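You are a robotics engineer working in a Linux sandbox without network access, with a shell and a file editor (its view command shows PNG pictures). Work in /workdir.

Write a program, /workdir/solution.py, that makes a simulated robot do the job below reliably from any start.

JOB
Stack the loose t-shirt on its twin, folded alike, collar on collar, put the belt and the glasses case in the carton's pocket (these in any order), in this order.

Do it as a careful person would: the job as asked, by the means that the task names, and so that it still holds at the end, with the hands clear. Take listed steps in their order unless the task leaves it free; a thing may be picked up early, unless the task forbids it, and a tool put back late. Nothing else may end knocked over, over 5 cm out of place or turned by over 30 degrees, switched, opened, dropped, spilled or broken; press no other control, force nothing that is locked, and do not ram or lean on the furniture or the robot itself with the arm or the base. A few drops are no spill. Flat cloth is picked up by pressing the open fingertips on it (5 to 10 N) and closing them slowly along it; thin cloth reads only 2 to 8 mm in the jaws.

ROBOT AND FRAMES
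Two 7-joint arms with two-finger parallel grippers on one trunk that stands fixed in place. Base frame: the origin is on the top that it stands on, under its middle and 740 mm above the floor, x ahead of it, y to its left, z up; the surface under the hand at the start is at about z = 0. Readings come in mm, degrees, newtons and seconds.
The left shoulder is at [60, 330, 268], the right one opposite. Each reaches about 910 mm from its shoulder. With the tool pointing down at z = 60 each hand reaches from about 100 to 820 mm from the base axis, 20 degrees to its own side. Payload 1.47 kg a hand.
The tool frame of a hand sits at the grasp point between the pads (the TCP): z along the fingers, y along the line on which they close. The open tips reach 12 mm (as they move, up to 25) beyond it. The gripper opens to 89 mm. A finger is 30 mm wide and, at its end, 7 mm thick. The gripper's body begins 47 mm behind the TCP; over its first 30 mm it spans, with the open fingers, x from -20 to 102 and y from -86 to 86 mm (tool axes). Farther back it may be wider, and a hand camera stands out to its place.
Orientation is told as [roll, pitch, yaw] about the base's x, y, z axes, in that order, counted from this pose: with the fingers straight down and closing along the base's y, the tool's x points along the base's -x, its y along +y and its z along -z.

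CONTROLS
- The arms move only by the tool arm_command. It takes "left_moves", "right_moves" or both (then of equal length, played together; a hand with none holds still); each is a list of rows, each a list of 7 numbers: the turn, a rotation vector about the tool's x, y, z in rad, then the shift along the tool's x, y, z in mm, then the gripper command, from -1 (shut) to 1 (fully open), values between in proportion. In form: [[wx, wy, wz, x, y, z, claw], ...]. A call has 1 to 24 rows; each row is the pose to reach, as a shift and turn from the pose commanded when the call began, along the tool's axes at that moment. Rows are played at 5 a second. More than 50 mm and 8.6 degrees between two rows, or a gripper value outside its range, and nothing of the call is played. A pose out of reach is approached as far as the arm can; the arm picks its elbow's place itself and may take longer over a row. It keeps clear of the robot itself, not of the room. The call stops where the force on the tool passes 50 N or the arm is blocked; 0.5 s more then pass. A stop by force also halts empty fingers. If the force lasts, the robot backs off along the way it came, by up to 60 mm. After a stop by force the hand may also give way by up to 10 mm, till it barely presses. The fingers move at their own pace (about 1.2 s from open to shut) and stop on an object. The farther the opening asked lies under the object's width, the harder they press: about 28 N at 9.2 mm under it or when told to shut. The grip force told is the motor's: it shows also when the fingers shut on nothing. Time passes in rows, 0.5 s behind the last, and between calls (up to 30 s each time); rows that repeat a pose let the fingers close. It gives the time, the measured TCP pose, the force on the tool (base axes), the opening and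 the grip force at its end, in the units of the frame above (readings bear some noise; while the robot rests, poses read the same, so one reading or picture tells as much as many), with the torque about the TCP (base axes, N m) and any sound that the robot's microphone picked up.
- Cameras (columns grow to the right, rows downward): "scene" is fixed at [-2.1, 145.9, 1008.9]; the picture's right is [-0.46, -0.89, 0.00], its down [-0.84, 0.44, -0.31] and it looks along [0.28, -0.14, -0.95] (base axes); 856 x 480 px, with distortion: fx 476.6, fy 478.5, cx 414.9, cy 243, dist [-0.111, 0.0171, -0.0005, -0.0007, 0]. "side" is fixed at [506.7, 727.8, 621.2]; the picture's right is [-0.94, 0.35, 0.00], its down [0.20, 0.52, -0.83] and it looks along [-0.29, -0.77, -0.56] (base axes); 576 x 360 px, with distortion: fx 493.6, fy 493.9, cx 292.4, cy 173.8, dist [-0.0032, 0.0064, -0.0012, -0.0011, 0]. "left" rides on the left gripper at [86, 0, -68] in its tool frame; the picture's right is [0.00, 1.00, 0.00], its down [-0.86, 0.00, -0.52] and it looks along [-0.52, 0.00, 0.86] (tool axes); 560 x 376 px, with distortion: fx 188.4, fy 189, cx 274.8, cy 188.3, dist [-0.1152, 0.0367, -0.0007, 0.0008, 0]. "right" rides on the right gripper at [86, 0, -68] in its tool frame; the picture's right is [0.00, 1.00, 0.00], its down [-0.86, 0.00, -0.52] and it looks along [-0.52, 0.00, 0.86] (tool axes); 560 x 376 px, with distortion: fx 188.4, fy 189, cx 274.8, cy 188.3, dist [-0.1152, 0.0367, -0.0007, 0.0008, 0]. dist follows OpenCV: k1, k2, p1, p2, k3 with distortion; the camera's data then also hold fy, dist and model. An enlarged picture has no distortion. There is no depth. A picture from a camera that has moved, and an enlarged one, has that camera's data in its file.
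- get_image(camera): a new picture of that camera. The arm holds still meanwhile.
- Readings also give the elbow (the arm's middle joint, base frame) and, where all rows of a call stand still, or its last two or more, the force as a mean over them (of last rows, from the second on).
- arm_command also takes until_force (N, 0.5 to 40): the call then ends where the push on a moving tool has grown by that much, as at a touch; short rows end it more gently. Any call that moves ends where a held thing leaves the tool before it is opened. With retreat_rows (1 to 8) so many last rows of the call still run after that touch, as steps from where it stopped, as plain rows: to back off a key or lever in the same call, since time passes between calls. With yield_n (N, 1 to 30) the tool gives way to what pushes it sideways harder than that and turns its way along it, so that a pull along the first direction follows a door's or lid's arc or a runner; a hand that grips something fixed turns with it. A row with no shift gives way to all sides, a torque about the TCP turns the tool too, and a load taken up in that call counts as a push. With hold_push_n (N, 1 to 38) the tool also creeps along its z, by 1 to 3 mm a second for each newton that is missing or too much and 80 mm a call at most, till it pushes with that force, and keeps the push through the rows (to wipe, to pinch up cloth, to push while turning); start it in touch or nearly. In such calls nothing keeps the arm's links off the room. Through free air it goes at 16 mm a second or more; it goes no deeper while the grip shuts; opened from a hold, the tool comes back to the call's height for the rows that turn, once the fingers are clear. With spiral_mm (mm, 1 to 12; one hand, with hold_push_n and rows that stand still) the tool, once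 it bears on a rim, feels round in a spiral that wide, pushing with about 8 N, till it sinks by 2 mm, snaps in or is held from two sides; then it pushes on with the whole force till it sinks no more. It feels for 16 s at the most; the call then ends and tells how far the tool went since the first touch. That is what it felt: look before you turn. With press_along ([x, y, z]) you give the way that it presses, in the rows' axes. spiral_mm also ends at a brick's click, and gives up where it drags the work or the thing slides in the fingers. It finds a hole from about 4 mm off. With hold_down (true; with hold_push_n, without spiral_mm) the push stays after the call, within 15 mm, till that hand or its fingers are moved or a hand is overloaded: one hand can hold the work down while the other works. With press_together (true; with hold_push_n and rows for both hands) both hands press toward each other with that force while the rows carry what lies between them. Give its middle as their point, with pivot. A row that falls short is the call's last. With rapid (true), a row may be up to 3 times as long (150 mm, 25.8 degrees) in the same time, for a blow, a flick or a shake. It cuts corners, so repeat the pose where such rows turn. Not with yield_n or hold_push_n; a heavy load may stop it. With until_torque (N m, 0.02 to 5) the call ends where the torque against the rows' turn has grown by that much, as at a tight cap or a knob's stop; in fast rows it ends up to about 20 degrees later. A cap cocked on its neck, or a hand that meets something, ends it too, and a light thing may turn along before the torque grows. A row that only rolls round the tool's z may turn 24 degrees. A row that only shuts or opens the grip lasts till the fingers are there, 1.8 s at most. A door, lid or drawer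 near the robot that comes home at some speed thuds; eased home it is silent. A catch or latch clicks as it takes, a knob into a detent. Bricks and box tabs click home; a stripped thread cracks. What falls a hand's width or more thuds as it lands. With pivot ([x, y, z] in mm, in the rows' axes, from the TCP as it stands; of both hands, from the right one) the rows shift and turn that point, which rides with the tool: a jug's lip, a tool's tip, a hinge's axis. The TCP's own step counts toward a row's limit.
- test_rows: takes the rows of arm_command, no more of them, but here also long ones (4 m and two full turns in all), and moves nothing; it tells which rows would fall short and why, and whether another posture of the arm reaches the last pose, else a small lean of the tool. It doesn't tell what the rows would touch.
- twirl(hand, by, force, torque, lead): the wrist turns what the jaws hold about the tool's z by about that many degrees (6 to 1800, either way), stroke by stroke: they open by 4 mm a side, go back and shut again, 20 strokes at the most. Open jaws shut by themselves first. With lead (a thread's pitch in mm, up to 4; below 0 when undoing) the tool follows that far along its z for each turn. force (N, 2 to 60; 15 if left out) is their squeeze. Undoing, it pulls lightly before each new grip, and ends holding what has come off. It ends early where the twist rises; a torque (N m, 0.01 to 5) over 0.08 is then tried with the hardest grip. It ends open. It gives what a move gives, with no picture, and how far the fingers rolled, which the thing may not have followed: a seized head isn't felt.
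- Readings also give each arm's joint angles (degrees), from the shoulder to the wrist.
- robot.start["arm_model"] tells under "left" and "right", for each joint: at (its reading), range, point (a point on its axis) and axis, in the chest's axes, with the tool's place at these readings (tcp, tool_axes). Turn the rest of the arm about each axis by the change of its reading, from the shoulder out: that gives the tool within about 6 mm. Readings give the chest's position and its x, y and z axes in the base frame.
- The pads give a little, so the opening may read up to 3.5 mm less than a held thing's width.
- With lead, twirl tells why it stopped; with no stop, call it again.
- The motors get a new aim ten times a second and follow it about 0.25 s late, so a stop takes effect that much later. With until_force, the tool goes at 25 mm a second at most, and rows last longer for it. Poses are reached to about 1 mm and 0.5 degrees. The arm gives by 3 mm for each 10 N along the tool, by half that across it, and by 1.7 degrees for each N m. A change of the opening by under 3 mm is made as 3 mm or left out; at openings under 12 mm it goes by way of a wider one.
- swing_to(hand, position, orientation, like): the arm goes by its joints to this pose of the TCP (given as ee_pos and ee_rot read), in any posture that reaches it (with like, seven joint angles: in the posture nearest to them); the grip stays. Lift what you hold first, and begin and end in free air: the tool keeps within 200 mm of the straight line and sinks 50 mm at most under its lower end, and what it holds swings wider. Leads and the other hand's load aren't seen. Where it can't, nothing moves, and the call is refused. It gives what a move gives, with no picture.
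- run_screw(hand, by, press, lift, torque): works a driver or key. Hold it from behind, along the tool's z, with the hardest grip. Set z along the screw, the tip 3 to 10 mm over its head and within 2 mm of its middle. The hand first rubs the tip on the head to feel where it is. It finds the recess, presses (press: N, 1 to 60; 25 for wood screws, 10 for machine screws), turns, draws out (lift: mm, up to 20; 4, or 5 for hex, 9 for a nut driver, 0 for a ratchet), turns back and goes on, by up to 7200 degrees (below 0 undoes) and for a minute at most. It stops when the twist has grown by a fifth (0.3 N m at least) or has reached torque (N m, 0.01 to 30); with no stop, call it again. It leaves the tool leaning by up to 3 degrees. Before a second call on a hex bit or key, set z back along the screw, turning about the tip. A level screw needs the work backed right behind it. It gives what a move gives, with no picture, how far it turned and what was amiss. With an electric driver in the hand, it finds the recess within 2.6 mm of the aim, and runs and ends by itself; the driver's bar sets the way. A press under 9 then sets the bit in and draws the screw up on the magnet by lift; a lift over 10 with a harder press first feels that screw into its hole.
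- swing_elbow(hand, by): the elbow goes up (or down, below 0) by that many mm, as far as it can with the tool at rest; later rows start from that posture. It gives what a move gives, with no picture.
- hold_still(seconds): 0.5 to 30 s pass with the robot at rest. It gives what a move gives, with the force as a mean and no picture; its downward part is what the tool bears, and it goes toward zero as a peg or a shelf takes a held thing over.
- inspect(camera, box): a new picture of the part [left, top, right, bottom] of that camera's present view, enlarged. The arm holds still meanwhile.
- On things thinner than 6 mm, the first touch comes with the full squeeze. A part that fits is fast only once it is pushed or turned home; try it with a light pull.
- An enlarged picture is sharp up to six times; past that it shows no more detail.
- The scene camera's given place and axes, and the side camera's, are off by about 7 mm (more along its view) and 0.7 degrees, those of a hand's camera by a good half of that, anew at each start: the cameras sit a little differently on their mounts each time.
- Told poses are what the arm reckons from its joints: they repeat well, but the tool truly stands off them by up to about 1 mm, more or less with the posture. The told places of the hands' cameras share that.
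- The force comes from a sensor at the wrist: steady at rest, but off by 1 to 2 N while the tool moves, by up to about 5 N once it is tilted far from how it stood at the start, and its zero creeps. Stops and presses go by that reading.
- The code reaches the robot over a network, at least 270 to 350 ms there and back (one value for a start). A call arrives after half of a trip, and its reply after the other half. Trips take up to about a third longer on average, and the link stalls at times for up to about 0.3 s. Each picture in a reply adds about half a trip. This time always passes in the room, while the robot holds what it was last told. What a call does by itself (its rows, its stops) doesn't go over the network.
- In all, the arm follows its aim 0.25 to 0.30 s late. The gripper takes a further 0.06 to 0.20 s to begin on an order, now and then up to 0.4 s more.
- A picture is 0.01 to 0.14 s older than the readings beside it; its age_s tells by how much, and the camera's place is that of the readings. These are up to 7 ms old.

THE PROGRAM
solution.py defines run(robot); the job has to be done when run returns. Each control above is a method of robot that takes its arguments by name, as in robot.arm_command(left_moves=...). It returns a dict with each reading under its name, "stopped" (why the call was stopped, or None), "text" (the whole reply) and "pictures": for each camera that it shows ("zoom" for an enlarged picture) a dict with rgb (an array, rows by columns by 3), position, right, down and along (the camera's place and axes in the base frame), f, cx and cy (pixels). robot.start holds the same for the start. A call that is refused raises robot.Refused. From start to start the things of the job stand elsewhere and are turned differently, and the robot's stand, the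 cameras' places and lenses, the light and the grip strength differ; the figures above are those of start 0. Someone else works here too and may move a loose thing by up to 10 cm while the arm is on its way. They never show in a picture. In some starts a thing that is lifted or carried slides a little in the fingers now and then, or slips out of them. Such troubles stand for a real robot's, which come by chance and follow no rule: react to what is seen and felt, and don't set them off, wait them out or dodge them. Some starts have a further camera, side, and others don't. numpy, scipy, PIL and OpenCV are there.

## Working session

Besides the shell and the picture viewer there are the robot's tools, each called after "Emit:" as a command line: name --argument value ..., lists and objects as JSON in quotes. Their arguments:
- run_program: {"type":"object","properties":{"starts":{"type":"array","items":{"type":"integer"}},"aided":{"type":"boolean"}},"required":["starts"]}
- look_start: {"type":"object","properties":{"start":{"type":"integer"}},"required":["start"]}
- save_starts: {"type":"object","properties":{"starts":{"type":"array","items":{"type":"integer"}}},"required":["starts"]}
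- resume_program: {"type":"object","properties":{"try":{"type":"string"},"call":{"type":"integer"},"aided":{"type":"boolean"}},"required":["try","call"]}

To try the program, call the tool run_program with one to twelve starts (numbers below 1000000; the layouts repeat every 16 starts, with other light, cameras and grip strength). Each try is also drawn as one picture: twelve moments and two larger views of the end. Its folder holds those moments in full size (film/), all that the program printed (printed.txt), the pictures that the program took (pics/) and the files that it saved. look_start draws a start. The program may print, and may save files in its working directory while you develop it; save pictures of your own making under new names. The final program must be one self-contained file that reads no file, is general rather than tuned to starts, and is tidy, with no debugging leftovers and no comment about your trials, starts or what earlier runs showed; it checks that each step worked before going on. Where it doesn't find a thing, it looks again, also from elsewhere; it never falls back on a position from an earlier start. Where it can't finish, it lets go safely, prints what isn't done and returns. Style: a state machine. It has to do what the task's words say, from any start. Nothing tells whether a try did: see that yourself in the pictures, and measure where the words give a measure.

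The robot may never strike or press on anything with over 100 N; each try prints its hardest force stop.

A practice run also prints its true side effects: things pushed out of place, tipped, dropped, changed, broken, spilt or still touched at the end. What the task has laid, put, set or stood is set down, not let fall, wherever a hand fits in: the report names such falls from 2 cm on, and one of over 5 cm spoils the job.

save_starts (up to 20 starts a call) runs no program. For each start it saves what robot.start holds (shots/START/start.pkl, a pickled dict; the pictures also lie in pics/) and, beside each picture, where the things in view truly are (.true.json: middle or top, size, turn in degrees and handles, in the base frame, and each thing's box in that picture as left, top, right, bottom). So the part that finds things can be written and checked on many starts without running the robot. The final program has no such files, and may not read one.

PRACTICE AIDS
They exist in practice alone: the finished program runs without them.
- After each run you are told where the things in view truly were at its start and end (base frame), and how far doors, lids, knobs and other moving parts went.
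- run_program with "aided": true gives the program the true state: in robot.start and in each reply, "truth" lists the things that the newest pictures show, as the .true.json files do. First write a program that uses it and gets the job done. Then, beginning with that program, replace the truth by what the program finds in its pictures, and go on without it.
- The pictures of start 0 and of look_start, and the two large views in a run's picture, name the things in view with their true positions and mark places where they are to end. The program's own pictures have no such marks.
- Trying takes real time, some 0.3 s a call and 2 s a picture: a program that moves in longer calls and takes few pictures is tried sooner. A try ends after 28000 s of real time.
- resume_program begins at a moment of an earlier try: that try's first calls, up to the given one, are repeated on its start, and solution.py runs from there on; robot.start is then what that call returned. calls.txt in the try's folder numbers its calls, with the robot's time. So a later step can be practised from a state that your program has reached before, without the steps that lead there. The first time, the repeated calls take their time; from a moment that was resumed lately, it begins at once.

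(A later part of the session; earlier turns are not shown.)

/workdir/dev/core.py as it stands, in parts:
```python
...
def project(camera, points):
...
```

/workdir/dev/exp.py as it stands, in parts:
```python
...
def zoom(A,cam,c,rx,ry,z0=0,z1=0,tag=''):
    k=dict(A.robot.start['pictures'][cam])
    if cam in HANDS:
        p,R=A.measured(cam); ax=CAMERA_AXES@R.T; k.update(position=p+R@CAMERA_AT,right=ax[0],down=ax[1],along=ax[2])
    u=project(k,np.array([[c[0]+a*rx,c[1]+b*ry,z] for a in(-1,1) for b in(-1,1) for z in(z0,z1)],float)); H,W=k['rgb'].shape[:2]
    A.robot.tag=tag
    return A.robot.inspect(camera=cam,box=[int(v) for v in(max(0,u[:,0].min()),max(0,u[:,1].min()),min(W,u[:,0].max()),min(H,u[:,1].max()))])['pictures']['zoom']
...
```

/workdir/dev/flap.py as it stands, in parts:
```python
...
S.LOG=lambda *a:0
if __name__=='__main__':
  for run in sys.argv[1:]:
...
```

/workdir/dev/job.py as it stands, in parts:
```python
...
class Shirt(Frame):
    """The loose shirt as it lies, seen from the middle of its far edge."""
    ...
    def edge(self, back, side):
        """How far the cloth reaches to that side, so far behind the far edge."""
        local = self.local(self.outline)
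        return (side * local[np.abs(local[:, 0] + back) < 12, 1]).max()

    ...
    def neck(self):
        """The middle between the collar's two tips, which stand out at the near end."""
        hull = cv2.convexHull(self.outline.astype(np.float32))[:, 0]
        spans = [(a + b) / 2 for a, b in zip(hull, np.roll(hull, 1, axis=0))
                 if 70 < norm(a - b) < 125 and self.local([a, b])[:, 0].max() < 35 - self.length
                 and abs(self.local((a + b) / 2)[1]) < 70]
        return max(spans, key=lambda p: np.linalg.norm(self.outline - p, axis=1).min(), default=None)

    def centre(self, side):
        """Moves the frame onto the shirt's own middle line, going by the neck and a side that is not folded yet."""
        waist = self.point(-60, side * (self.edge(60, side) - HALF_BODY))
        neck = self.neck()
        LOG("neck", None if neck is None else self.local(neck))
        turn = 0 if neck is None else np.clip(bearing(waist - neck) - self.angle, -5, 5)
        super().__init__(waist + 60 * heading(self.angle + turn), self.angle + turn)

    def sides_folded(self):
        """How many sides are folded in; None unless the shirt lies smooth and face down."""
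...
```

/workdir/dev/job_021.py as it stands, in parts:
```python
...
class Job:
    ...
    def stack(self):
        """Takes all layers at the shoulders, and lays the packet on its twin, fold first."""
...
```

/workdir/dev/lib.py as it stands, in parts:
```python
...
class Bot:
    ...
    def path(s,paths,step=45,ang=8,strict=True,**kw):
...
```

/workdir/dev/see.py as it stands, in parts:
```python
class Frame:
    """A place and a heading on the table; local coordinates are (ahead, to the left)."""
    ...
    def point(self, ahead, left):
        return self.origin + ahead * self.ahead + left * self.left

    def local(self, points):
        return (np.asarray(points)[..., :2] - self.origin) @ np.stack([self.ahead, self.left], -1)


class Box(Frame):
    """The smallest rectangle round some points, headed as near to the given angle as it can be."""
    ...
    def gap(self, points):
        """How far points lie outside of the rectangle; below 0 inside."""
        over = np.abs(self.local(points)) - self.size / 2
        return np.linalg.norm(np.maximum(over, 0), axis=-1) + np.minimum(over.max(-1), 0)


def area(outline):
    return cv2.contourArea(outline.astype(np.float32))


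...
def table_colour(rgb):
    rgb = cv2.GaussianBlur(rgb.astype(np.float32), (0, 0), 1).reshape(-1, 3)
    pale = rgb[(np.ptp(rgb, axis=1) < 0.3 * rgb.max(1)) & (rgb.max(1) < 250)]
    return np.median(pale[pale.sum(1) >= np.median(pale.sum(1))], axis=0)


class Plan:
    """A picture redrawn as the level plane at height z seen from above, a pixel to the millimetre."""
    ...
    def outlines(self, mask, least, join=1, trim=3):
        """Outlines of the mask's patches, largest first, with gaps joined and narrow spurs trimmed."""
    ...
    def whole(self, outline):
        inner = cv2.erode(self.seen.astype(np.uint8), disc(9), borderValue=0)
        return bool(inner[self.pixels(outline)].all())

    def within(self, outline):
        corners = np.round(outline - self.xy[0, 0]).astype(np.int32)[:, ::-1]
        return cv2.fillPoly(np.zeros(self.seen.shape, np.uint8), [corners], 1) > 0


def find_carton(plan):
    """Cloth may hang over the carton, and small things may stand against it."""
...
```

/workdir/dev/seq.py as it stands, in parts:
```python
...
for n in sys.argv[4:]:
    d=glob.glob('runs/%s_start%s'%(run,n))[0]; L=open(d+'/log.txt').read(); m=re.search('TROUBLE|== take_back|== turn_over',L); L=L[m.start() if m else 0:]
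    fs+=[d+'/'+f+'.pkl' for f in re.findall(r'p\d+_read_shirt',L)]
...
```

View /tmp/a.png

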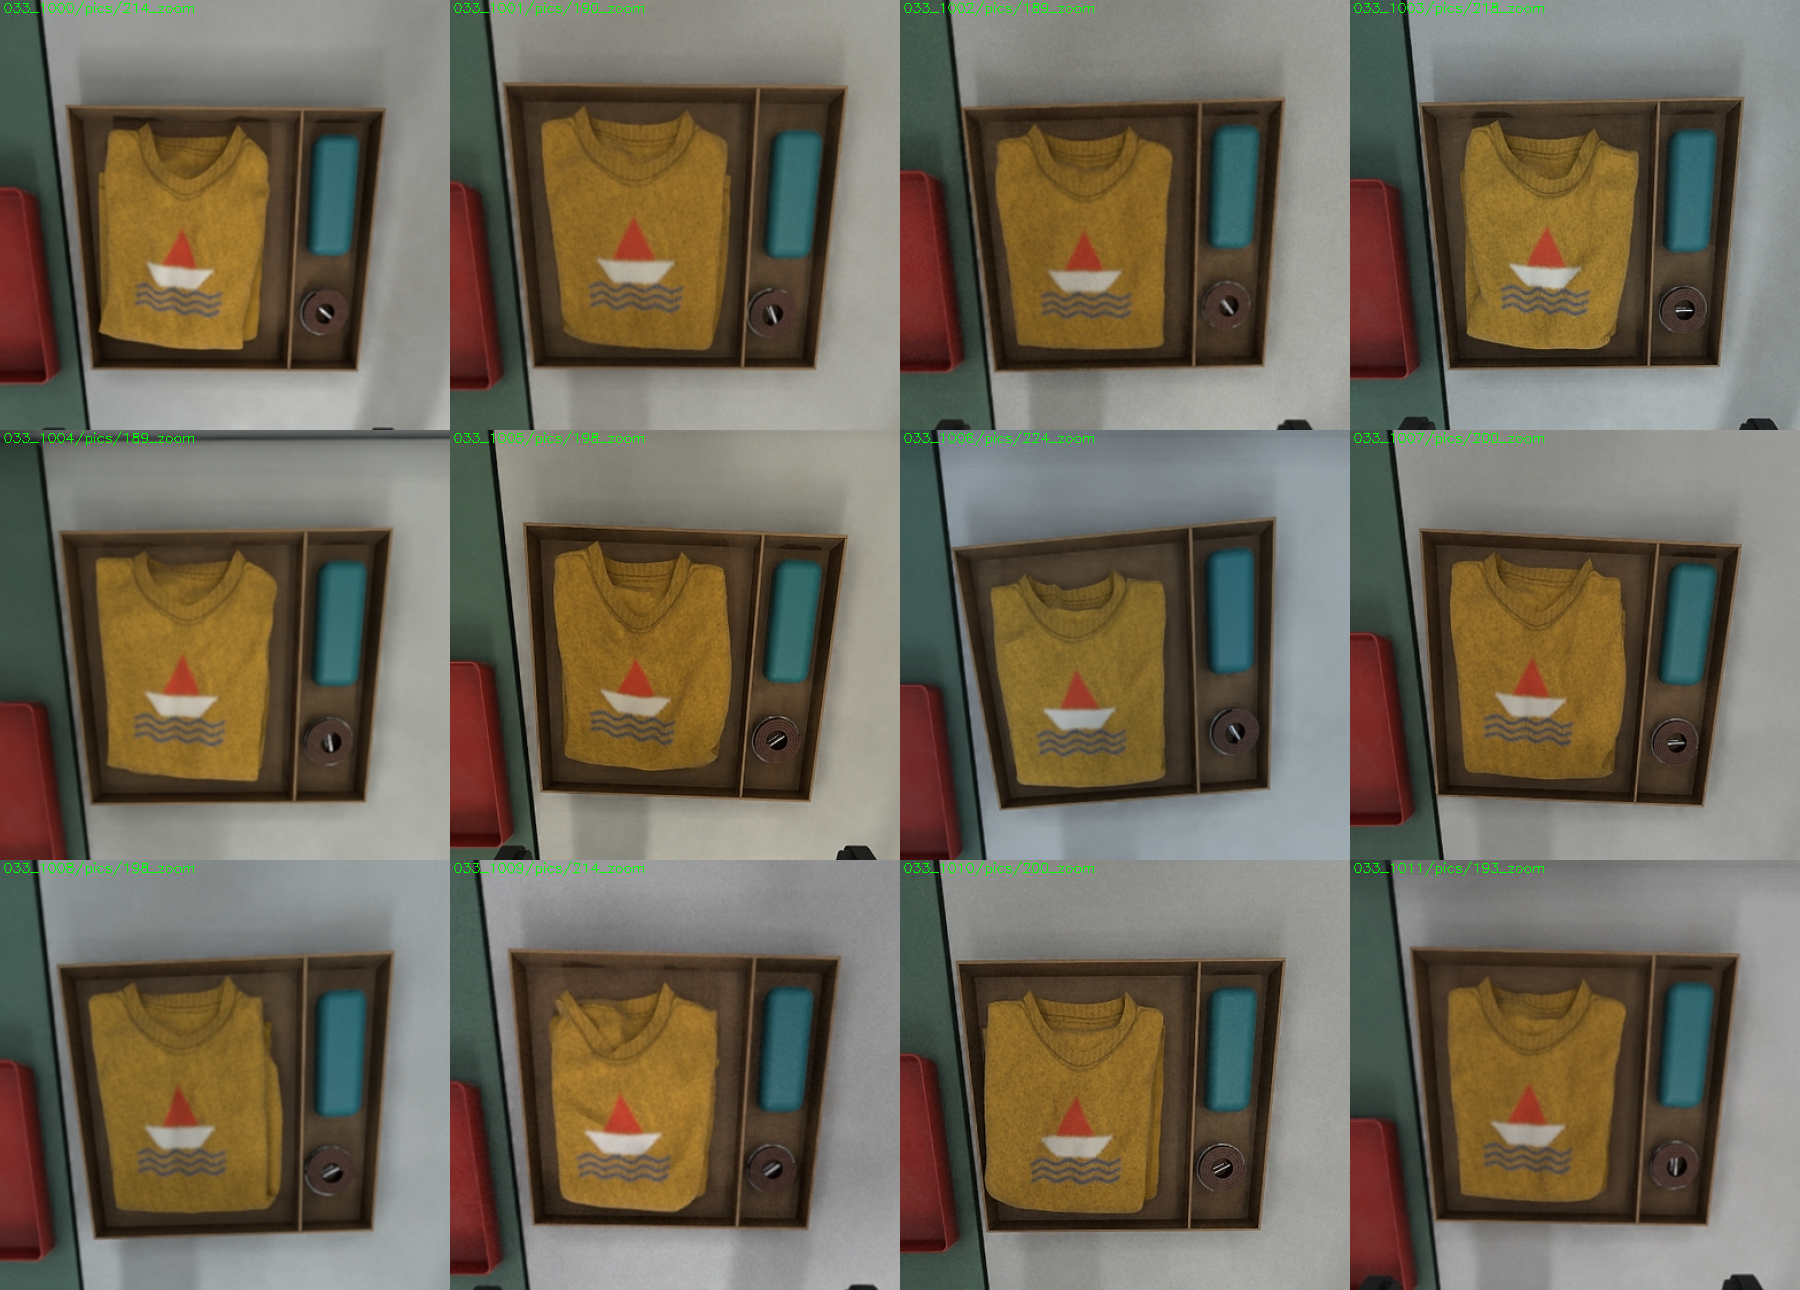

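```bash
cd /workdir; cat dev/pile.py; cat dev/land.py; sed -n 60,125p runs/033_start1010/calls.txt | cut -c1-150 | head -70
```

```text
# pile.py RUN : last pile against the twin
import sys,glob,pickle,numpy as np,cv2
sys.path.insert(0,'/workdir'); import solution as S
def plan(f,bias):
    p=pickle.load(open(f,'rb'))
    H,W=p['rgb'].shape[:2]; r=p['along']+p['right']*(W/2-p['cx'])/p['f']+p['down']*(H/2-p['cy'])/p['f']; t=(45-p['position'][2])/r[2]; c=(p['position']+t*r)[:2]
    return S.Plan(dict(p,position=p['position']-S.at(S.Frame((0,0),p['yaw']).point(*p['bias'][:2]),p['bias'][2])),p['white'],c,(215,235),45)
A=[]
for d in sorted(glob.glob('runs/%s_start*'%sys.argv[1])):
    fs=sorted(glob.glob(d+'/p*_check_stack.pkl'))
    if not fs: continue
    P=plan(sorted(glob.glob(d+'/p*_calibrate.pkl'))[-1],0); C=S.find_carton(P); o=[o for o in P.outlines(P.shirt,25000) if C.gap(o).max()<0][0]
    T=S.Box(C.origin+(o-C.origin)*460/435); tp=C.local(T.origin); ta=T.angle-C.angle
    P=plan(fs[-1],0); C=S.find_carton(P); F=S.Frame(C.point(*tp),C.angle); o=P.outlines(P.shirt,20000)[0]; L=F.local(o)
    sail=P.xy[P.sail&P.within(o)]; n=S.Shirt(P,o,C.angle+180).neck()
    v=[*(L.max(0)-T.size/2),*(-L.min(0)-T.size/2),*(F.local(n) if n is not None else (np.nan,)*2),*F.local(sail.mean(0))]; A.append(v)
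    print(d[5:],'twin',T.size.round(),'front,left,back,right',np.round(v[:4]).astype(int),'tips',np.round(v[4:6]),'sail',np.round(v[6:]),'rise',np.round(v[4]-v[6]))
print(np.nanmean(A,0).round(1),np.nanstd(A,0).round(1))
# land.py out RUNS : both edges of the landed hem from each camera, and plan views
import sys,glob,re,pickle,numpy as np,cv2
sys.path.insert(0,'/workdir/dev'); from flap import plan,S
ims=[]
for run in sys.argv[2:]:
    for d in sorted(glob.glob('runs/%s_start*'%run)):
        fs=sorted(glob.glob(d+'/p*_check_landing.pkl'))
        if not fs: continue
        P=plan(sorted(glob.glob(d+'/p*_calibrate.pkl'))[-1],(215,235),45); C=S.find_carton(P); o=[o for o in P.outlines(P.shirt,25000) if C.gap(o).max()<0][0]
        T=S.Box(C.origin+(o-C.origin)*460/435); tp=C.local(T.origin)
        for a,b in zip(fs[::2],fs[1::2]):
            C=S.find_carton(plan([f for f in sorted(glob.glob(d+'/p*_fetch_carton.pkl')) if f<a][-1],(215,235),45)); F=S.Frame(C.point(*tp),C.angle); out=[]
            for f in a,b:
                P=plan(f,(170,200),32); c=F.local(P.outlines(P.shirt,5000)[0]); c=c[(c[:,0]>0)&((c[:,0]>45)|(c[:,1]*(1 if f==a else -1)>0))]
                out+=[c[:,1].max()-T.size[1]/2,-c[:,1].min()-T.size[1]/2]
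                if f==b or '-l' in sys.argv:
                    p=pickle.load(open(f,'rb')); g=np.stack(np.meshgrid(np.arange(135,-35,-1),np.arange(130,-130,-1),indexing='ij'),-1); xy=F.origin+g@np.array([F.ahead,F.left])
                    px=S.project(p,np.insert(xy.reshape(-1,2),2,32,axis=1)).astype(np.float32).reshape(g.shape); im=cv2.remap(p['rgb'],px,None,1)[...,::-1]
                    im=np.clip(im*(170/np.percentile(im[...,2],85)),0,255).astype(np.uint8); cv2.putText(im,d[6:8]+'_'+d.split('start')[1],(3,12),0,.45,(0,255,0),1); ims.append(im)
            print(d[5:8],d.split('start')[1],'L: %3d %3d  R: %3d %3d'%tuple(np.round(out)),' far sum %3d'%(out[1]+out[2]))
while len(ims)%7: ims.append(ims[0]*0)
cv2.imwrite(sys.argv[1],np.vstack([np.hstack(ims[i:i+7]) for i in range(0,len(ims),7)]))
60 147.9 s arm_command
61 151.4 s arm_command
62 152.8 s arm_command
63 156.5 s arm_command
64 156.8 s inspect
65 159.6 s arm_command
66 162.2 s swing_to
67 163.4 s arm_command
68 165.5 s arm_command
69 168.2 s arm_command
70 171.7 s arm_command
71 175.7 s arm_command
72 180.0 s arm_command
73 181.3 s arm_command
74 184.5 s arm_command
75 184.8 s inspect
76 187.3 s arm_command
77 187.7 s inspect
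78 190.9 s swing_to
79 194.2 s swing_to
80 195.9 s arm_command
81 199.1 s arm_command
82 202.6 s arm_command
83 207.1 s arm_command
84 212.5 s arm_command
85 216.4 s arm_command
86 216.8 s inspect
87 217.3 s inspect
88 220.4 s arm_command
89 223.3 s arm_command
90 227.2 s arm_command
91 227.5 s inspect
92 228.0 s inspect
93 230.8 s arm_command
94 233.7 s arm_command
95 237.7 s arm_command
96 238.0 s inspect
97 238.6 s inspect
98 242.0 s arm_command
99 244.8 s arm_command
100 246.9 s arm_command
101 249.8 s arm_command
102 251.0 s arm_command
103 252.9 s arm_command
104 256.8 s arm_command
105 257.3 s inspect
106 260.1 s arm_command
107 263.8 s arm_command
108 265.1 s arm_command
109 266.6 s arm_command
110 270.0 s arm_command
111 271.3 s arm_command
112 272.7 s arm_command
113 276.1 s arm_command
114 277.4 s arm_command
115 278.9 s arm_command
116 282.3 s arm_command
117 283.7 s arm_command
118 285.2 s arm_command
119 288.6 s arm_command
120 289.8 s arm_command
121 291.3 s arm_command
122 295.2 s arm_command
123 296.5 s arm_command
124 298.4 s arm_command
125 302.3 s arm_command
```

```bash
cd /workdir; cat > dev/fpile.py <<'EOF'
# fpile.py RUN [out]: spy-less runs; last pile against the twin, with a plan view of each
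import sys,glob,json,numpy as np,cv2
sys.path.insert(0,'/workdir/dev'); import final_033 as S
def load(f):
    p={k:np.array(v) if isinstance(v,list) else v for k,v in json.load(open(f[:-3]+'json')).items()}; p['rgb']=cv2.imread(f)[...,::-1].copy(); return p
def plan(f,white):
    p=load(f); H,W=p['rgb'].shape[:2]; r=p['along']+p['right']*(W/2-p['cx'])/p['f']+p['down']*(H/2-p['cy'])/p['f']; t=(45-p['position'][2])/r[2]; c=(p['position']+t*r)[:2]
    return S.Plan(p,white,c,(215,235),45),p
if __name__=='__main__':
  A=[]; ims=[]
  for d in sorted(glob.glob('runs/%s_start*'%sys.argv[1])):
    z=sorted(glob.glob(d+'/pics/*zoom.png')); white=S.table_colour(load(sorted(glob.glob(d+'/pics/*_left.png'))[1])['rgb'])
    P,p=plan(z[2],white); C=S.find_carton(P); o=[o for o in P.outlines(P.shirt,25000) if C.gap(o).max()<0][0]
    tw=C.local(C.origin+(o-C.origin)*460/435); T=S.Box(C.origin+(o-C.origin)*460/435); tp=C.local(T.origin)
    P,p=plan(z[-1],white); C=S.find_carton(P); F=S.Frame(C.point(*tp),C.angle); o=P.outlines(P.shirt,20000)[0]; L=F.local(o)
    sail=P.xy[P.sail&P.within(o)]; n=S.Shirt(P,o,C.angle+180).neck()
    v=[*(L.max(0)-T.size/2),*(-L.min(0)-T.size/2),*(F.local(n) if n is not None else (np.nan,)*2),*F.local(sail.mean(0))]; A.append(v)
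    land=sum(load(f)['position'][2]<350 and load(f)['position'][2]>250 for f in z)//2
    print(d[5:],'twin',T.size.round(),'front,left,back,right',np.round(v[:4]).astype(int),'larger',np.round(np.ptp(L,axis=0)-T.size),'tips',np.round(v[4:6]),'sail',np.round(v[6:]),'landings',land)
    g=np.stack(np.meshgrid(np.arange(140,-140,-.66),np.arange(125,-125,-.66),indexing='ij'),-1); xy=F.origin+g@np.array([F.ahead,F.left])
    px=S.project(p,np.insert(xy.reshape(-1,2),2,45,axis=1)).astype(np.float32).reshape(g.shape); im=cv2.remap(p['rgb'],px,None,1)[...,::-1]
    im=np.clip(im*(190/np.percentile(im[...,2],85)),0,255).astype(np.uint8); q=tw-tp
    cv2.polylines(im,[np.stack([(125-q[:,1])/.66,(140-q[:,0])/.66],-1).round().astype(np.int32)],True,(255,0,0),1)
    cv2.putText(im,d.split('start')[1]+' L%d'%land,(3,14),0,.5,(0,255,0),1); ims.append(im)
  print(np.nanmean(A,0).round(1),np.nanstd(A,0).round(1))
  while len(ims)%4: ims.append(ims[0]*0)
  cv2.imwrite('/tmp/a.png',np.vstack([np.hstack(ims[i:i+4]) for i in range(0,len(ims),4)]))
EOF
python3 dev/fpile.py 033
```

```text
033_start1000 twin [217. 178.] front,left,back,right [17 14  1 -1] larger [17. 13.] tips [124. -10.] sail [1. 6.] landings 1
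033_start1001 twin [227. 187.] front,left,back,right [14 -3  3  8] larger [17.  5.] tips [127.  -5.] sail [0. 0.] landings 1
033_start1002 twin [216. 179.] front,left,back,right [15  1  2  2] larger [17.  4.] tips [121.  -1.] sail [-4.  3.] landings 1
033_start1003 twin [218. 179.] front,left,back,right [17  2  2 11] larger [19. 13.] tips [122.  -7.] sail [-1. -4.] landings 2
033_start1004 twin [222. 184.] front,left,back,right [15  2 -4  3] larger [11.  4.] tips [126.  -8.] sail [3. 4.] landings 1
033_start1005 twin [217. 180.] front,left,back,right [22  1 -5  6] larger [17.  8.] tips [126.   1.] sail [-5.  5.] landings 2
033_start1006 twin [216. 180.] front,left,back,right [4 1 5 1] larger [9. 2.] tips [109.   3.] sail [-10.   8.] landings 1
033_start1007 twin [215. 179.] front,left,back,right [15  2  1  7] larger [16.  8.] tips [121.  -5.] sail [0. 5.] landings 3
033_start1008 twin [224. 185.] front,left,back,right [17  1 -2 10] larger [16. 11.] tips [128.   3.] sail [4. 9.] landings 1
033_start1009 twin [221. 182.] front,left,back,right [ 6 -5  3 -1] larger [ 9. -5.] tips [112.  17.] sail [-14.  11.] landings 1
033_start1010 twin [220. 182.] front,left,back,right [ 6 21  3 -3] larger [ 9. 18.] tips [114.  -1.] sail [-11.   9.] landings 3
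033_start1011 twin [219. 182.] front,left,back,right [ 8 -3 -3  4] larger [5. 1.] tips [117.  -4.] sail [-7.  6.] landings 1
[ 13.    2.8   0.5   3.9 120.6  -1.4  -3.6   5.2] [5.5 7.1 3.  4.3 5.9 7.  5.6 4. ]
```

View /tmp/a.png

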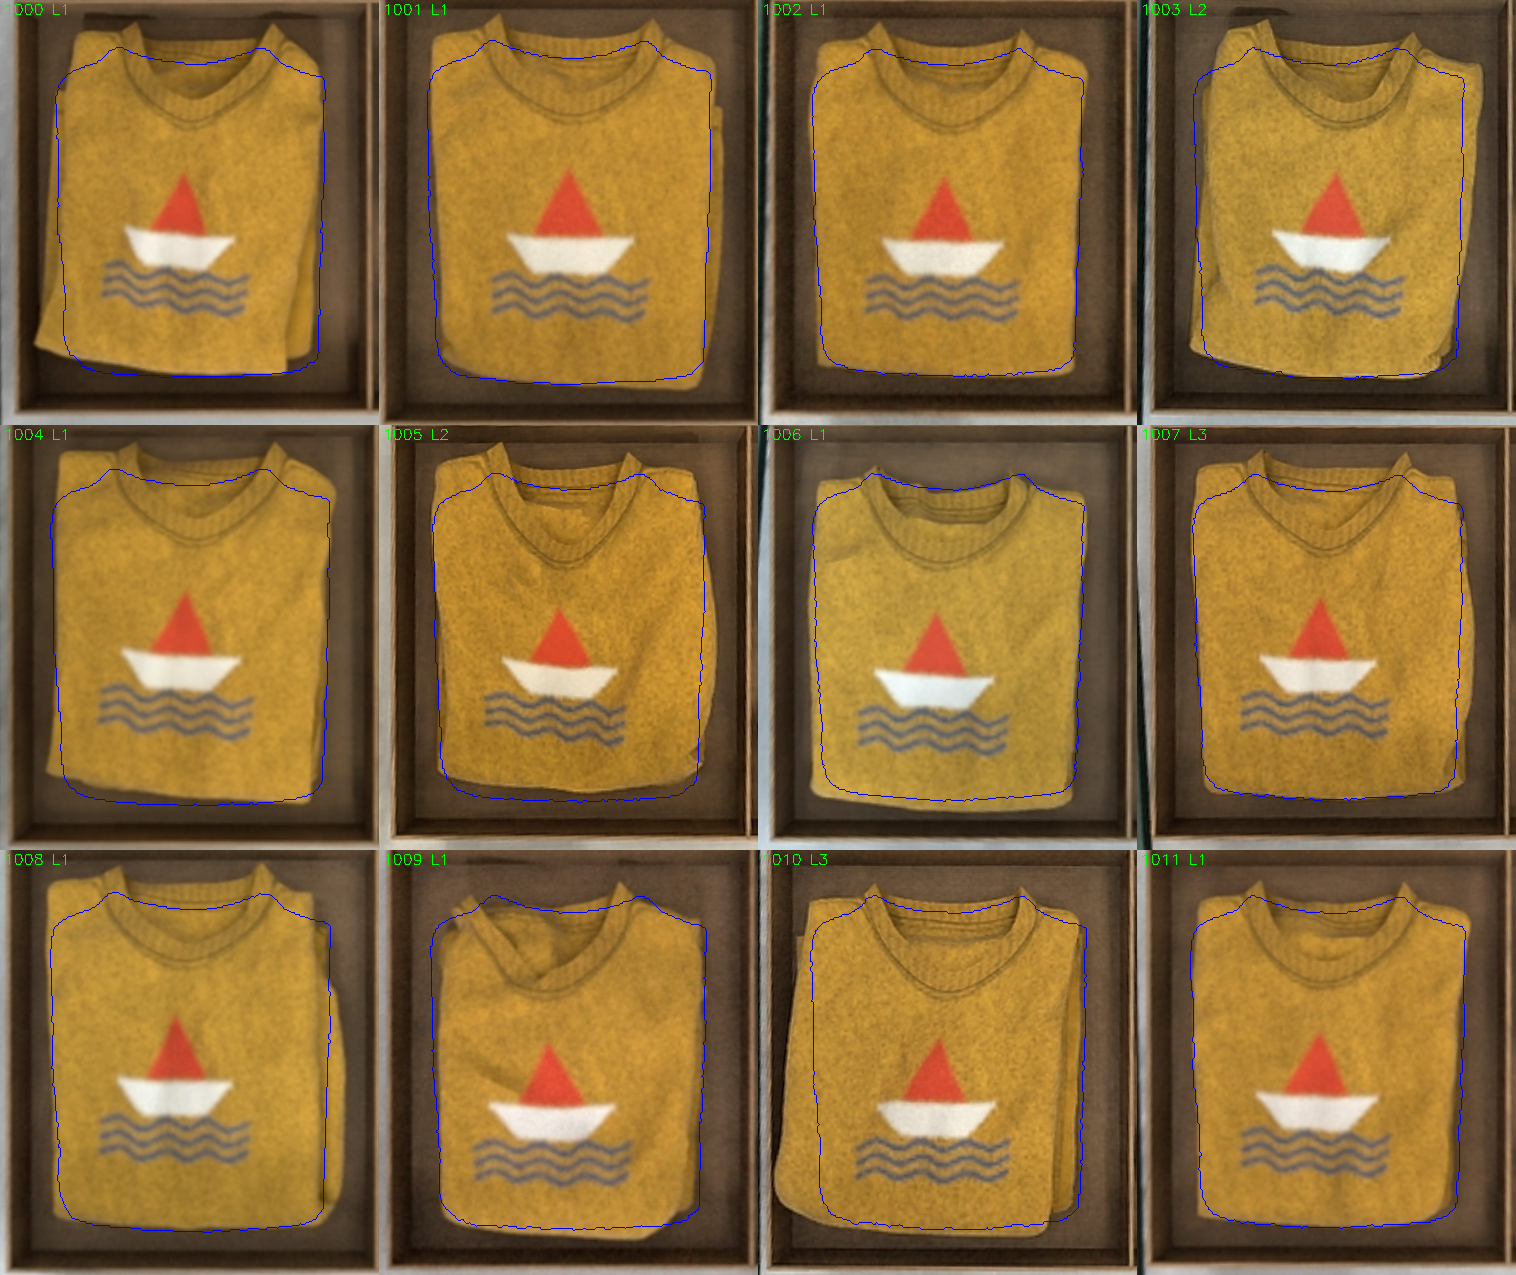

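```bash
cd /workdir; cat > dev/fland.py <<'EOF'
# fland.py RUN STARTS: spy-less runs; strip on the table and each landing
import sys,glob,numpy as np,cv2
sys.path.insert(0,'/workdir/dev'); from fpile import *
rows=[]
for n in sys.argv[2:]:
    d='runs/%s_start%s'%(sys.argv[1],n); z=sorted(glob.glob(d+'/pics/*zoom.png')); white=S.table_colour(load(sorted(glob.glob(d+'/pics/*_left.png'))[1])['rgb'])
    P,p=plan(z[2],white); C=S.find_carton(P); o=[o for o in P.outlines(P.shirt,25000) if C.gap(o).max()<0][0]
    tw=C.local(C.origin+(o-C.origin)*460/435); T=S.Box(C.origin+(o-C.origin)*460/435); tp=C.local(T.origin)
    I=[i for i,f in enumerate(z) if 250<load(f)['position'][2]<350]; C=S.find_carton(plan(z[I[0]-1],white)[0]); F=S.Frame(C.point(*tp),C.angle); row=[]
    im=cv2.imread(z[I[0]-2]); h,w=im.shape[:2]; im=cv2.resize(im[:,w//2-h//3:w//2+h//3],(200,300)); row.append(np.clip(im*(170/np.percentile(im[...,2],85)),0,255).astype(np.uint8))
    for i in I:
        p=load(z[i]); g=np.stack(np.meshgrid(np.arange(150,-150,-1),np.arange(135,-135,-1),indexing='ij'),-1); xy=F.origin+g@np.array([F.ahead,F.left])
        px=S.project(p,np.insert(xy.reshape(-1,2),2,32,axis=1)).astype(np.float32).reshape(g.shape); im=cv2.remap(p['rgb'],px,None,1)[...,::-1]
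        im=np.clip(im*(170/np.percentile(im[...,2],85)),0,255).astype(np.uint8); q=tw-tp
        cv2.polylines(im,[np.stack([135-q[:,1],150-q[:,0]],-1).round().astype(np.int32)],True,(255,0,0),1); cv2.putText(im,n,(3,14),0,.5,(0,255,0),1); row.append(im)
    r=np.hstack(row); rows.append(np.pad(r,((0,0),(0,200+270*6-r.shape[1]),(0,0))))
cv2.imwrite('/tmp/a.png',np.vstack(rows))
EOF
python3 dev/fland.py 033 1010 1007 1005 1003 1000
```

```text
(no output)
```

View /tmp/a.png

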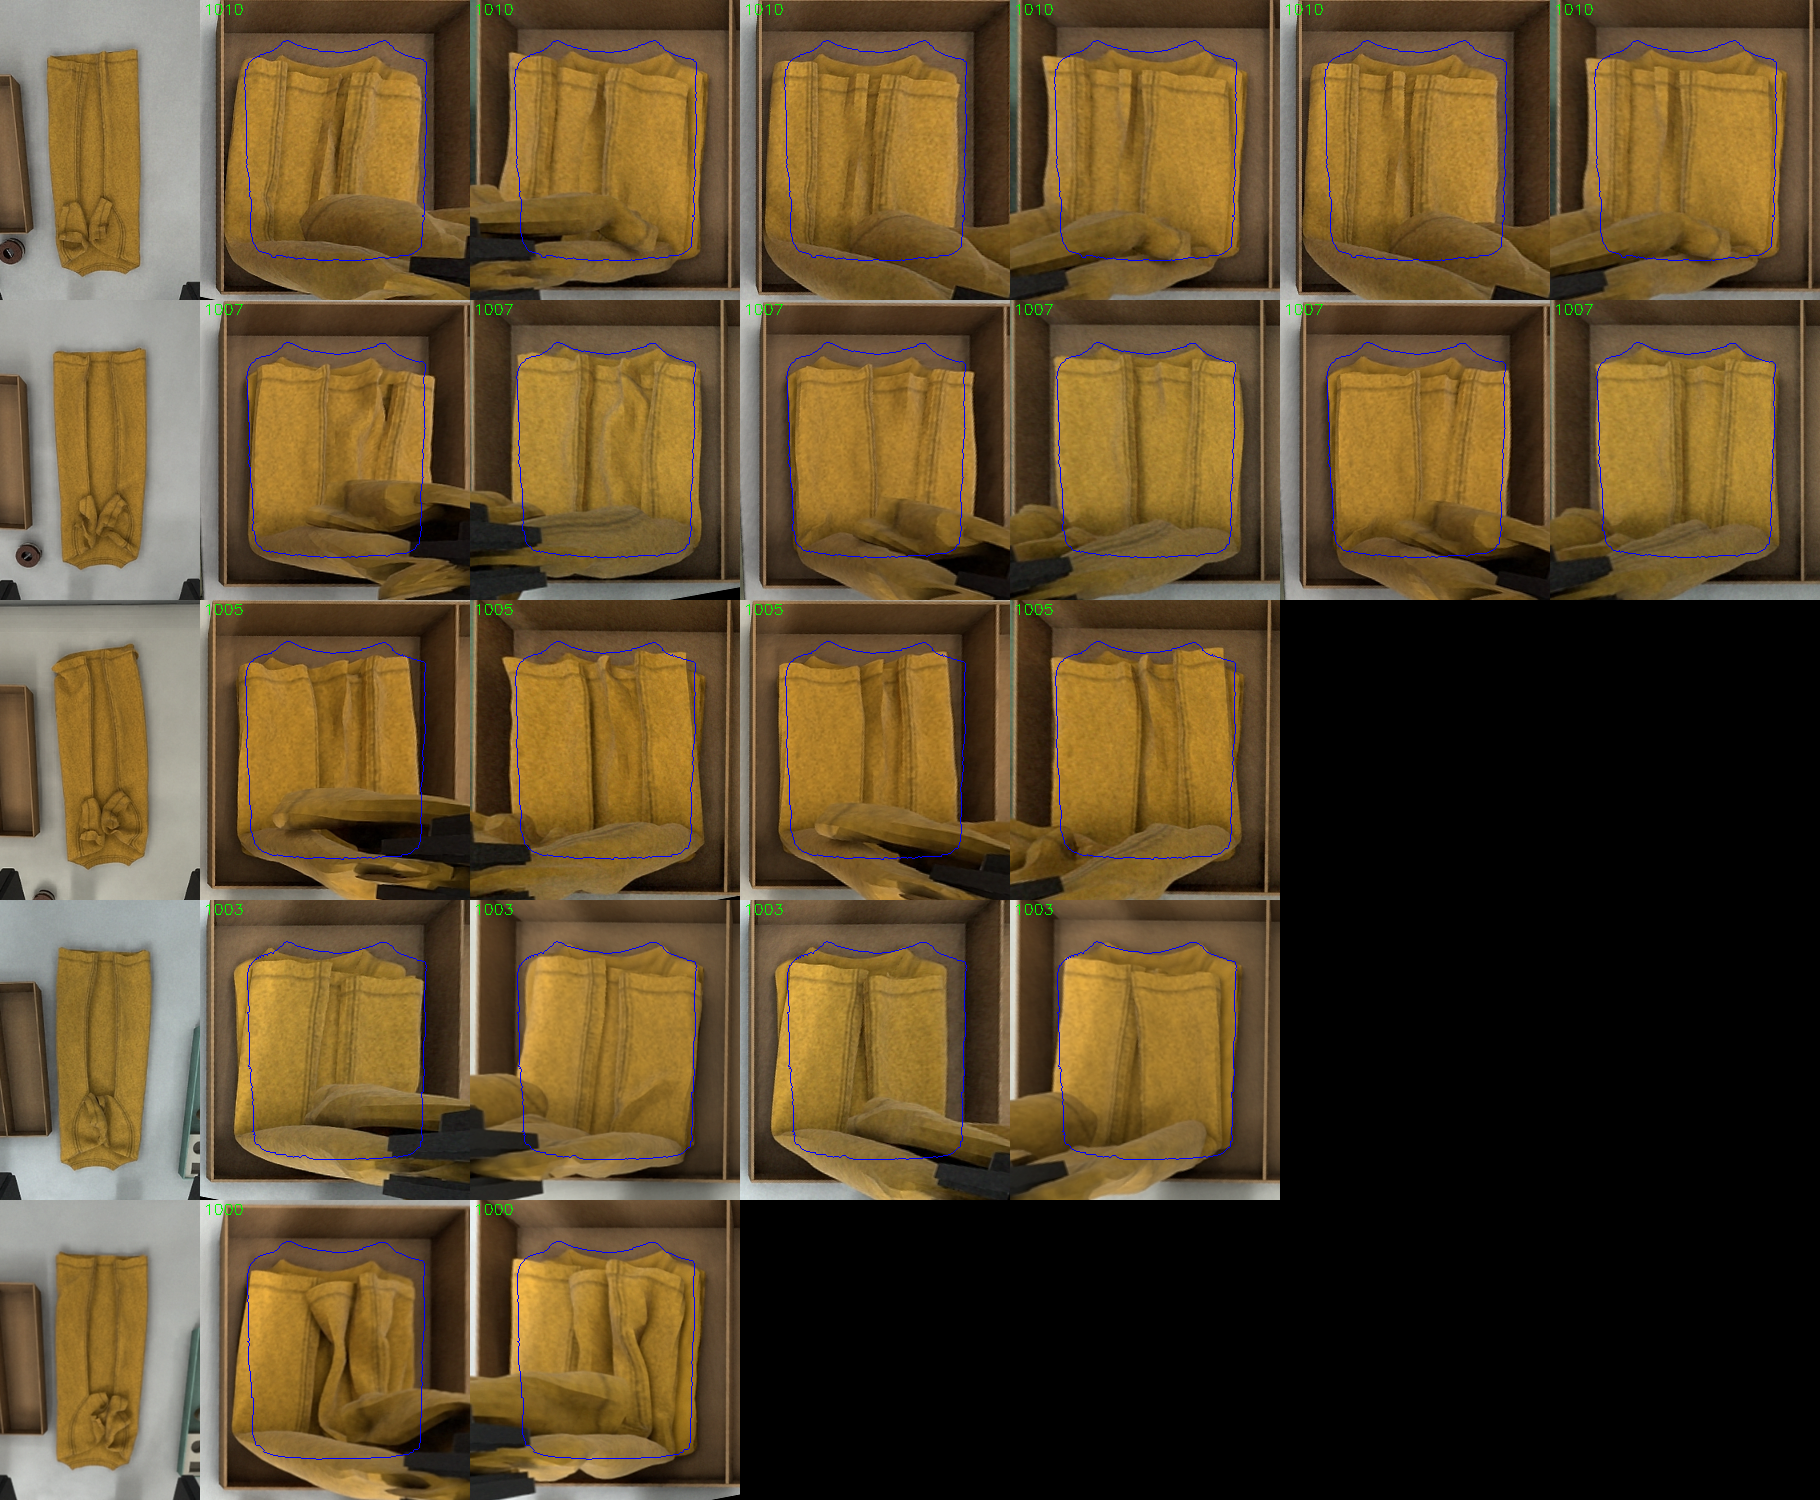

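```bash
cd /workdir; cat > dev/fseq.py <<'EOF'
# fseq.py RUN STARTS: spy-less or not; pictures of the loose shirt in plan view
import sys,glob,numpy as np,cv2
sys.path.insert(0,'/workdir/dev'); from fpile import *
rows=[]; N=int(sys.argv[1])
for n in sys.argv[2:]:
    d=glob.glob('runs/0*_start%s'%n)[-1]; z=sorted(glob.glob(d+'/pics/*zoom.png')); white=S.table_colour(load(sorted(glob.glob(d+'/pics/*_left.png'))[1])['rgb']); row=[]; last=None
    for f in z[4:]:
        p=load(f)
        if p['position'][2]<400: break
        H,W=p['rgb'].shape[:2]; r=p['along']+p['right']*(W/2-p['cx'])/p['f']+p['down']*(H/2-p['cy'])/p['f']; t=(4-p['position'][2])/r[2]; c=(p['position']+t*r)[:2]
        P=S.Plan(p,white,c,(290,320),4); O=[o for o in P.outlines(P.shirt,62000) if P.whole(o)]
        if not O or (last is not None and abs(S.area(O[0])/last-1)<.05): continue
        last=S.area(O[0]); B=S.Box(O[0]); g=np.stack(np.meshgrid(np.arange(240,-240,-1.1),np.arange(1,-1,-1.1/(B.size[1]/2+12))*(B.size[1]/2+12),indexing='ij'),-1); xy=B.origin+g@np.array([B.ahead,B.left])
        px=S.project(p,np.insert(xy.reshape(-1,2),2,4,axis=1)).astype(np.float32).reshape(g.shape); im=cv2.remap(p['rgb'],px,None,1)[...,::-1]
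        im=np.clip(im*(180/np.percentile(im[...,2],85)),0,255).astype(np.uint8); cv2.putText(im,n,(3,14),0,.5,(0,255,0),1); row.append(im)
    rows.append(np.hstack(row[-N:]))
W=max(r.shape[1] for r in rows); rows=[np.pad(r,((0,0),(0,W-r.shape[1]),(0,0))) for r in rows]; k=max(1,1950//W)
while len(rows)%k: rows.append(rows[0]*0)
cv2.imwrite('/tmp/a.png',np.vstack([np.hstack(rows[i:i+k]) for i in range(0,len(rows),k)]))
EOF
python3 dev/fseq.py 3 391 1010 1000 1005 1008 1002
```

```text
(no output)
```

View /tmp/a.png

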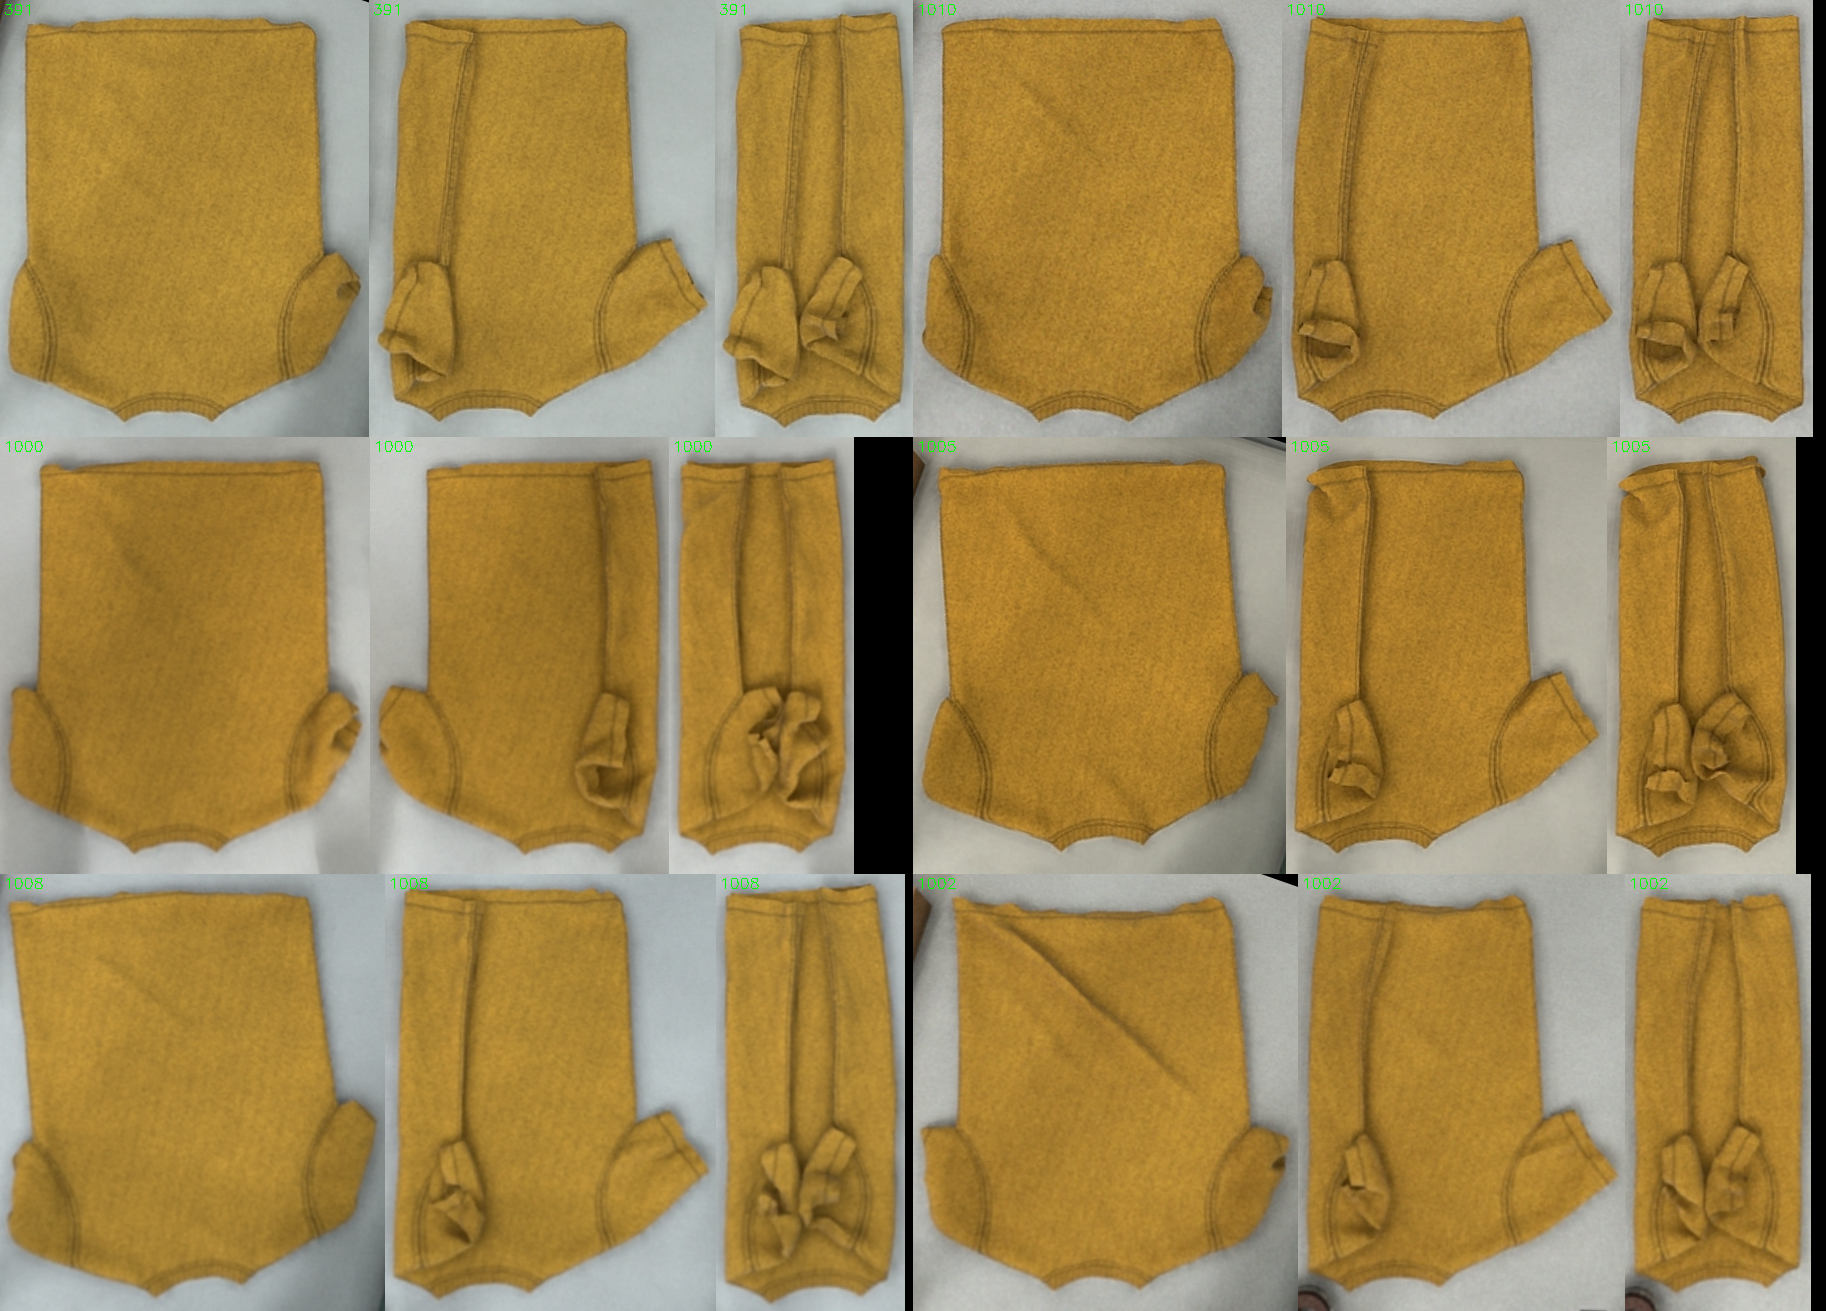

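```bash
cd /workdir; cat > dev/tuck.py <<'EOF'
import sys,glob,numpy as np,cv2
sys.path.insert(0,'/workdir/dev'); from fpile import *
R=[]
for run in sys.argv[1:]:
  for d in sorted(glob.glob('runs/%s_start*'%run)):
    z=sorted(glob.glob(d+'/pics/*zoom.png'))
    try: white=S.table_colour(load(sorted(glob.glob(d+'/pics/*_left.png'))[1])['rgb'])
    except Exception: continue
    got={}
    for f in z[4:]:
        p=load(f)
        if p['position'][2]<400: break
        H,W=p['rgb'].shape[:2]; r=p['along']+p['right']*(W/2-p['cx'])/p['f']+p['down']*(H/2-p['cy'])/p['f']; t=(4-p['position'][2])/r[2]; c=(p['position']+t*r)[:2]
        P=S.Plan(p,white,c,(290,320),4); O=[o for o in P.outlines(P.shirt,62000) if P.whole(o)]
        if not O: continue
        try: sh=S.Shirt(P,O[0],0); k=sh.sides_folded()
        except Exception: continue
        if k is not None and (k==0 or k-1 in got) and (k==0 or k not in got): got[k]=sh
    if len(got)<3: continue
    a,b,c=got[0],got[1],got[2]
    side=1 if b.edge(b.length-92,1)<b.edge(b.length-92,-1)+0 else -1
    nk=b.neck()
    if nk is None: continue
    side=1 if b.local(nk)[1]>0 else -1
    a.centre(side); b.centre(-side); k=435/a.length
    v=[a.edge(a.length-92,side)*k,*[b.edge(x,side)*k for x in(b.length-92,b.length-170,b.length/2,60)],b.edge(b.length-92,-side)*k,*[(c.edge(x,1)+c.edge(x,-1))*k for x in(c.length-92,c.length-170,c.length/2,60)]]
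    R.append((v[0],d[5:],side,v))
R.sort()
for r in R: print(r[1],r[2],np.round(r[3]).astype(int))
V=np.array([r[3] for r in R]); print(V.mean(0).round(1),V.std(0).round(1)); print(np.corrcoef(V.T)[0].round(2))
EOF
python3 dev/tuck.py 027 031 032 033
```

```text
032_start391 1 [174 115  98  97  87 222 193 179 180 175]
033_start1010 1 [177 104 101 102  89 232 186 183 184 170]
027_start291 1 [179  86  87  88  80 235 188 186 187 173]
032_start392 -1 [180  90  87  86  81 230 183 179 180 176]
027_start289 -1 [181  84  85  87  84 191 179 175 178 174]
032_start390 1 [182  94  90  91  83 225 185 181 183 173]
033_start1008 1 [183  95  91  91  85 209 180 179 182 170]
032_start397 1 [184  98  96  96  88 219 182 180 183 169]
032_start398 1 [185  87  92  94  93 200 179 178 178 170]
027_start293 1 [185  96  90  89  82 216 184 179 180 170]
032_start384 1 [185  96  96  99  95 229 184 182 185 174]
031_start374 1 [186  97  90  89  76 232 183 178 178 168]
033_start1009 -1 [186  93  93  95  85 195 171 173 182 178]
032_start386 1 [186 101  98  99  92 217 179 177 181 169]
031_start371 1 [187 100  97  99  93 222 179 171 170 159]
031_start379 -1 [187  99  99 100  92 216 192 189 187 171]
033_start1011 1 [188  94  92  94  91 216 185 185 187 174]
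031_start377 1 [189  88  83  83  77 219 176 175 177 175]
031_start376 -1 [189 100  99  99  94 224 182 182 184 178]
027_start292 1 [189  96  93  94  90 212 179 176 178 169]
027_start288 1 [189  94  91  91  87 206 180 180 182 181]
032_start388 1 [190  96  94  95  88 208 180 178 178 168]
032_start385 -1 [190  89  88  90  87 193 174 172 176 174]
027_start295 1 [190  95  93  96  92 230 183 182 185 180]
033_start1007 1 [191  91  88  88  85 216 182 182 184 177]
031_start373 1 [191  97  94  93  88 191 185 180 180 176]
032_start387 1 [191  99  93  92  82 200 190 183 182 166]
027_start294 1 [191  89  90  91  91 223 177 176 179 171]
033_start1000 -1 [192  97  97  98  93 212 183 182 182 176]
033_start1001 1 [193  92  91  92  92 198 177 176 180 175]
027_start297 1 [193  89  88  91  91 206 184 182 187 182]
033_start1002 1 [193  96  91  91  82 232 184 184 185 175]
033_start1006 1 [193  98  91  91  80 210 190 183 185 170]
031_start370 1 [193  94  90  90  87 199 180 176 175 167]
027_start290 1 [194 101  95  95  91 198 188 186 188 180]
031_start375 1 [194  93  92  93  91 217 183 180 181 179]
032_start399 1 [194  95  89  89  85 220 183 179 180 175]
031_start368 1 [196  94  90  90  83 214 182 180 181 171]
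027_start299 -1 [196  93  94  95  91 221 176 181 182 174]
031_start369 -1 [197  93  90  90  85 199 174 172 174 167]
027_start298 1 [199  97  89  88  81 234 176 173 176 171]
033_start1005 1 [200  96  90  90  80 223 190 186 186 169]
033_start1003 -1 [203 100 101 100  92 218 181 183 185 178]
031_start372 1 [209  95  95  96  94 256 186 184 185 167]
[189.6  95.2  92.3  92.8  87.2 215.5 182.2 179.8 181.4 172.9] [ 6.7  5.2  4.   4.3  4.9 13.8  4.9  4.1  3.9  4.6]
[ 1.   -0.11  0.01 -0.01  0.15  0.08 -0.14  0.09  0.05 -0.  ]
```

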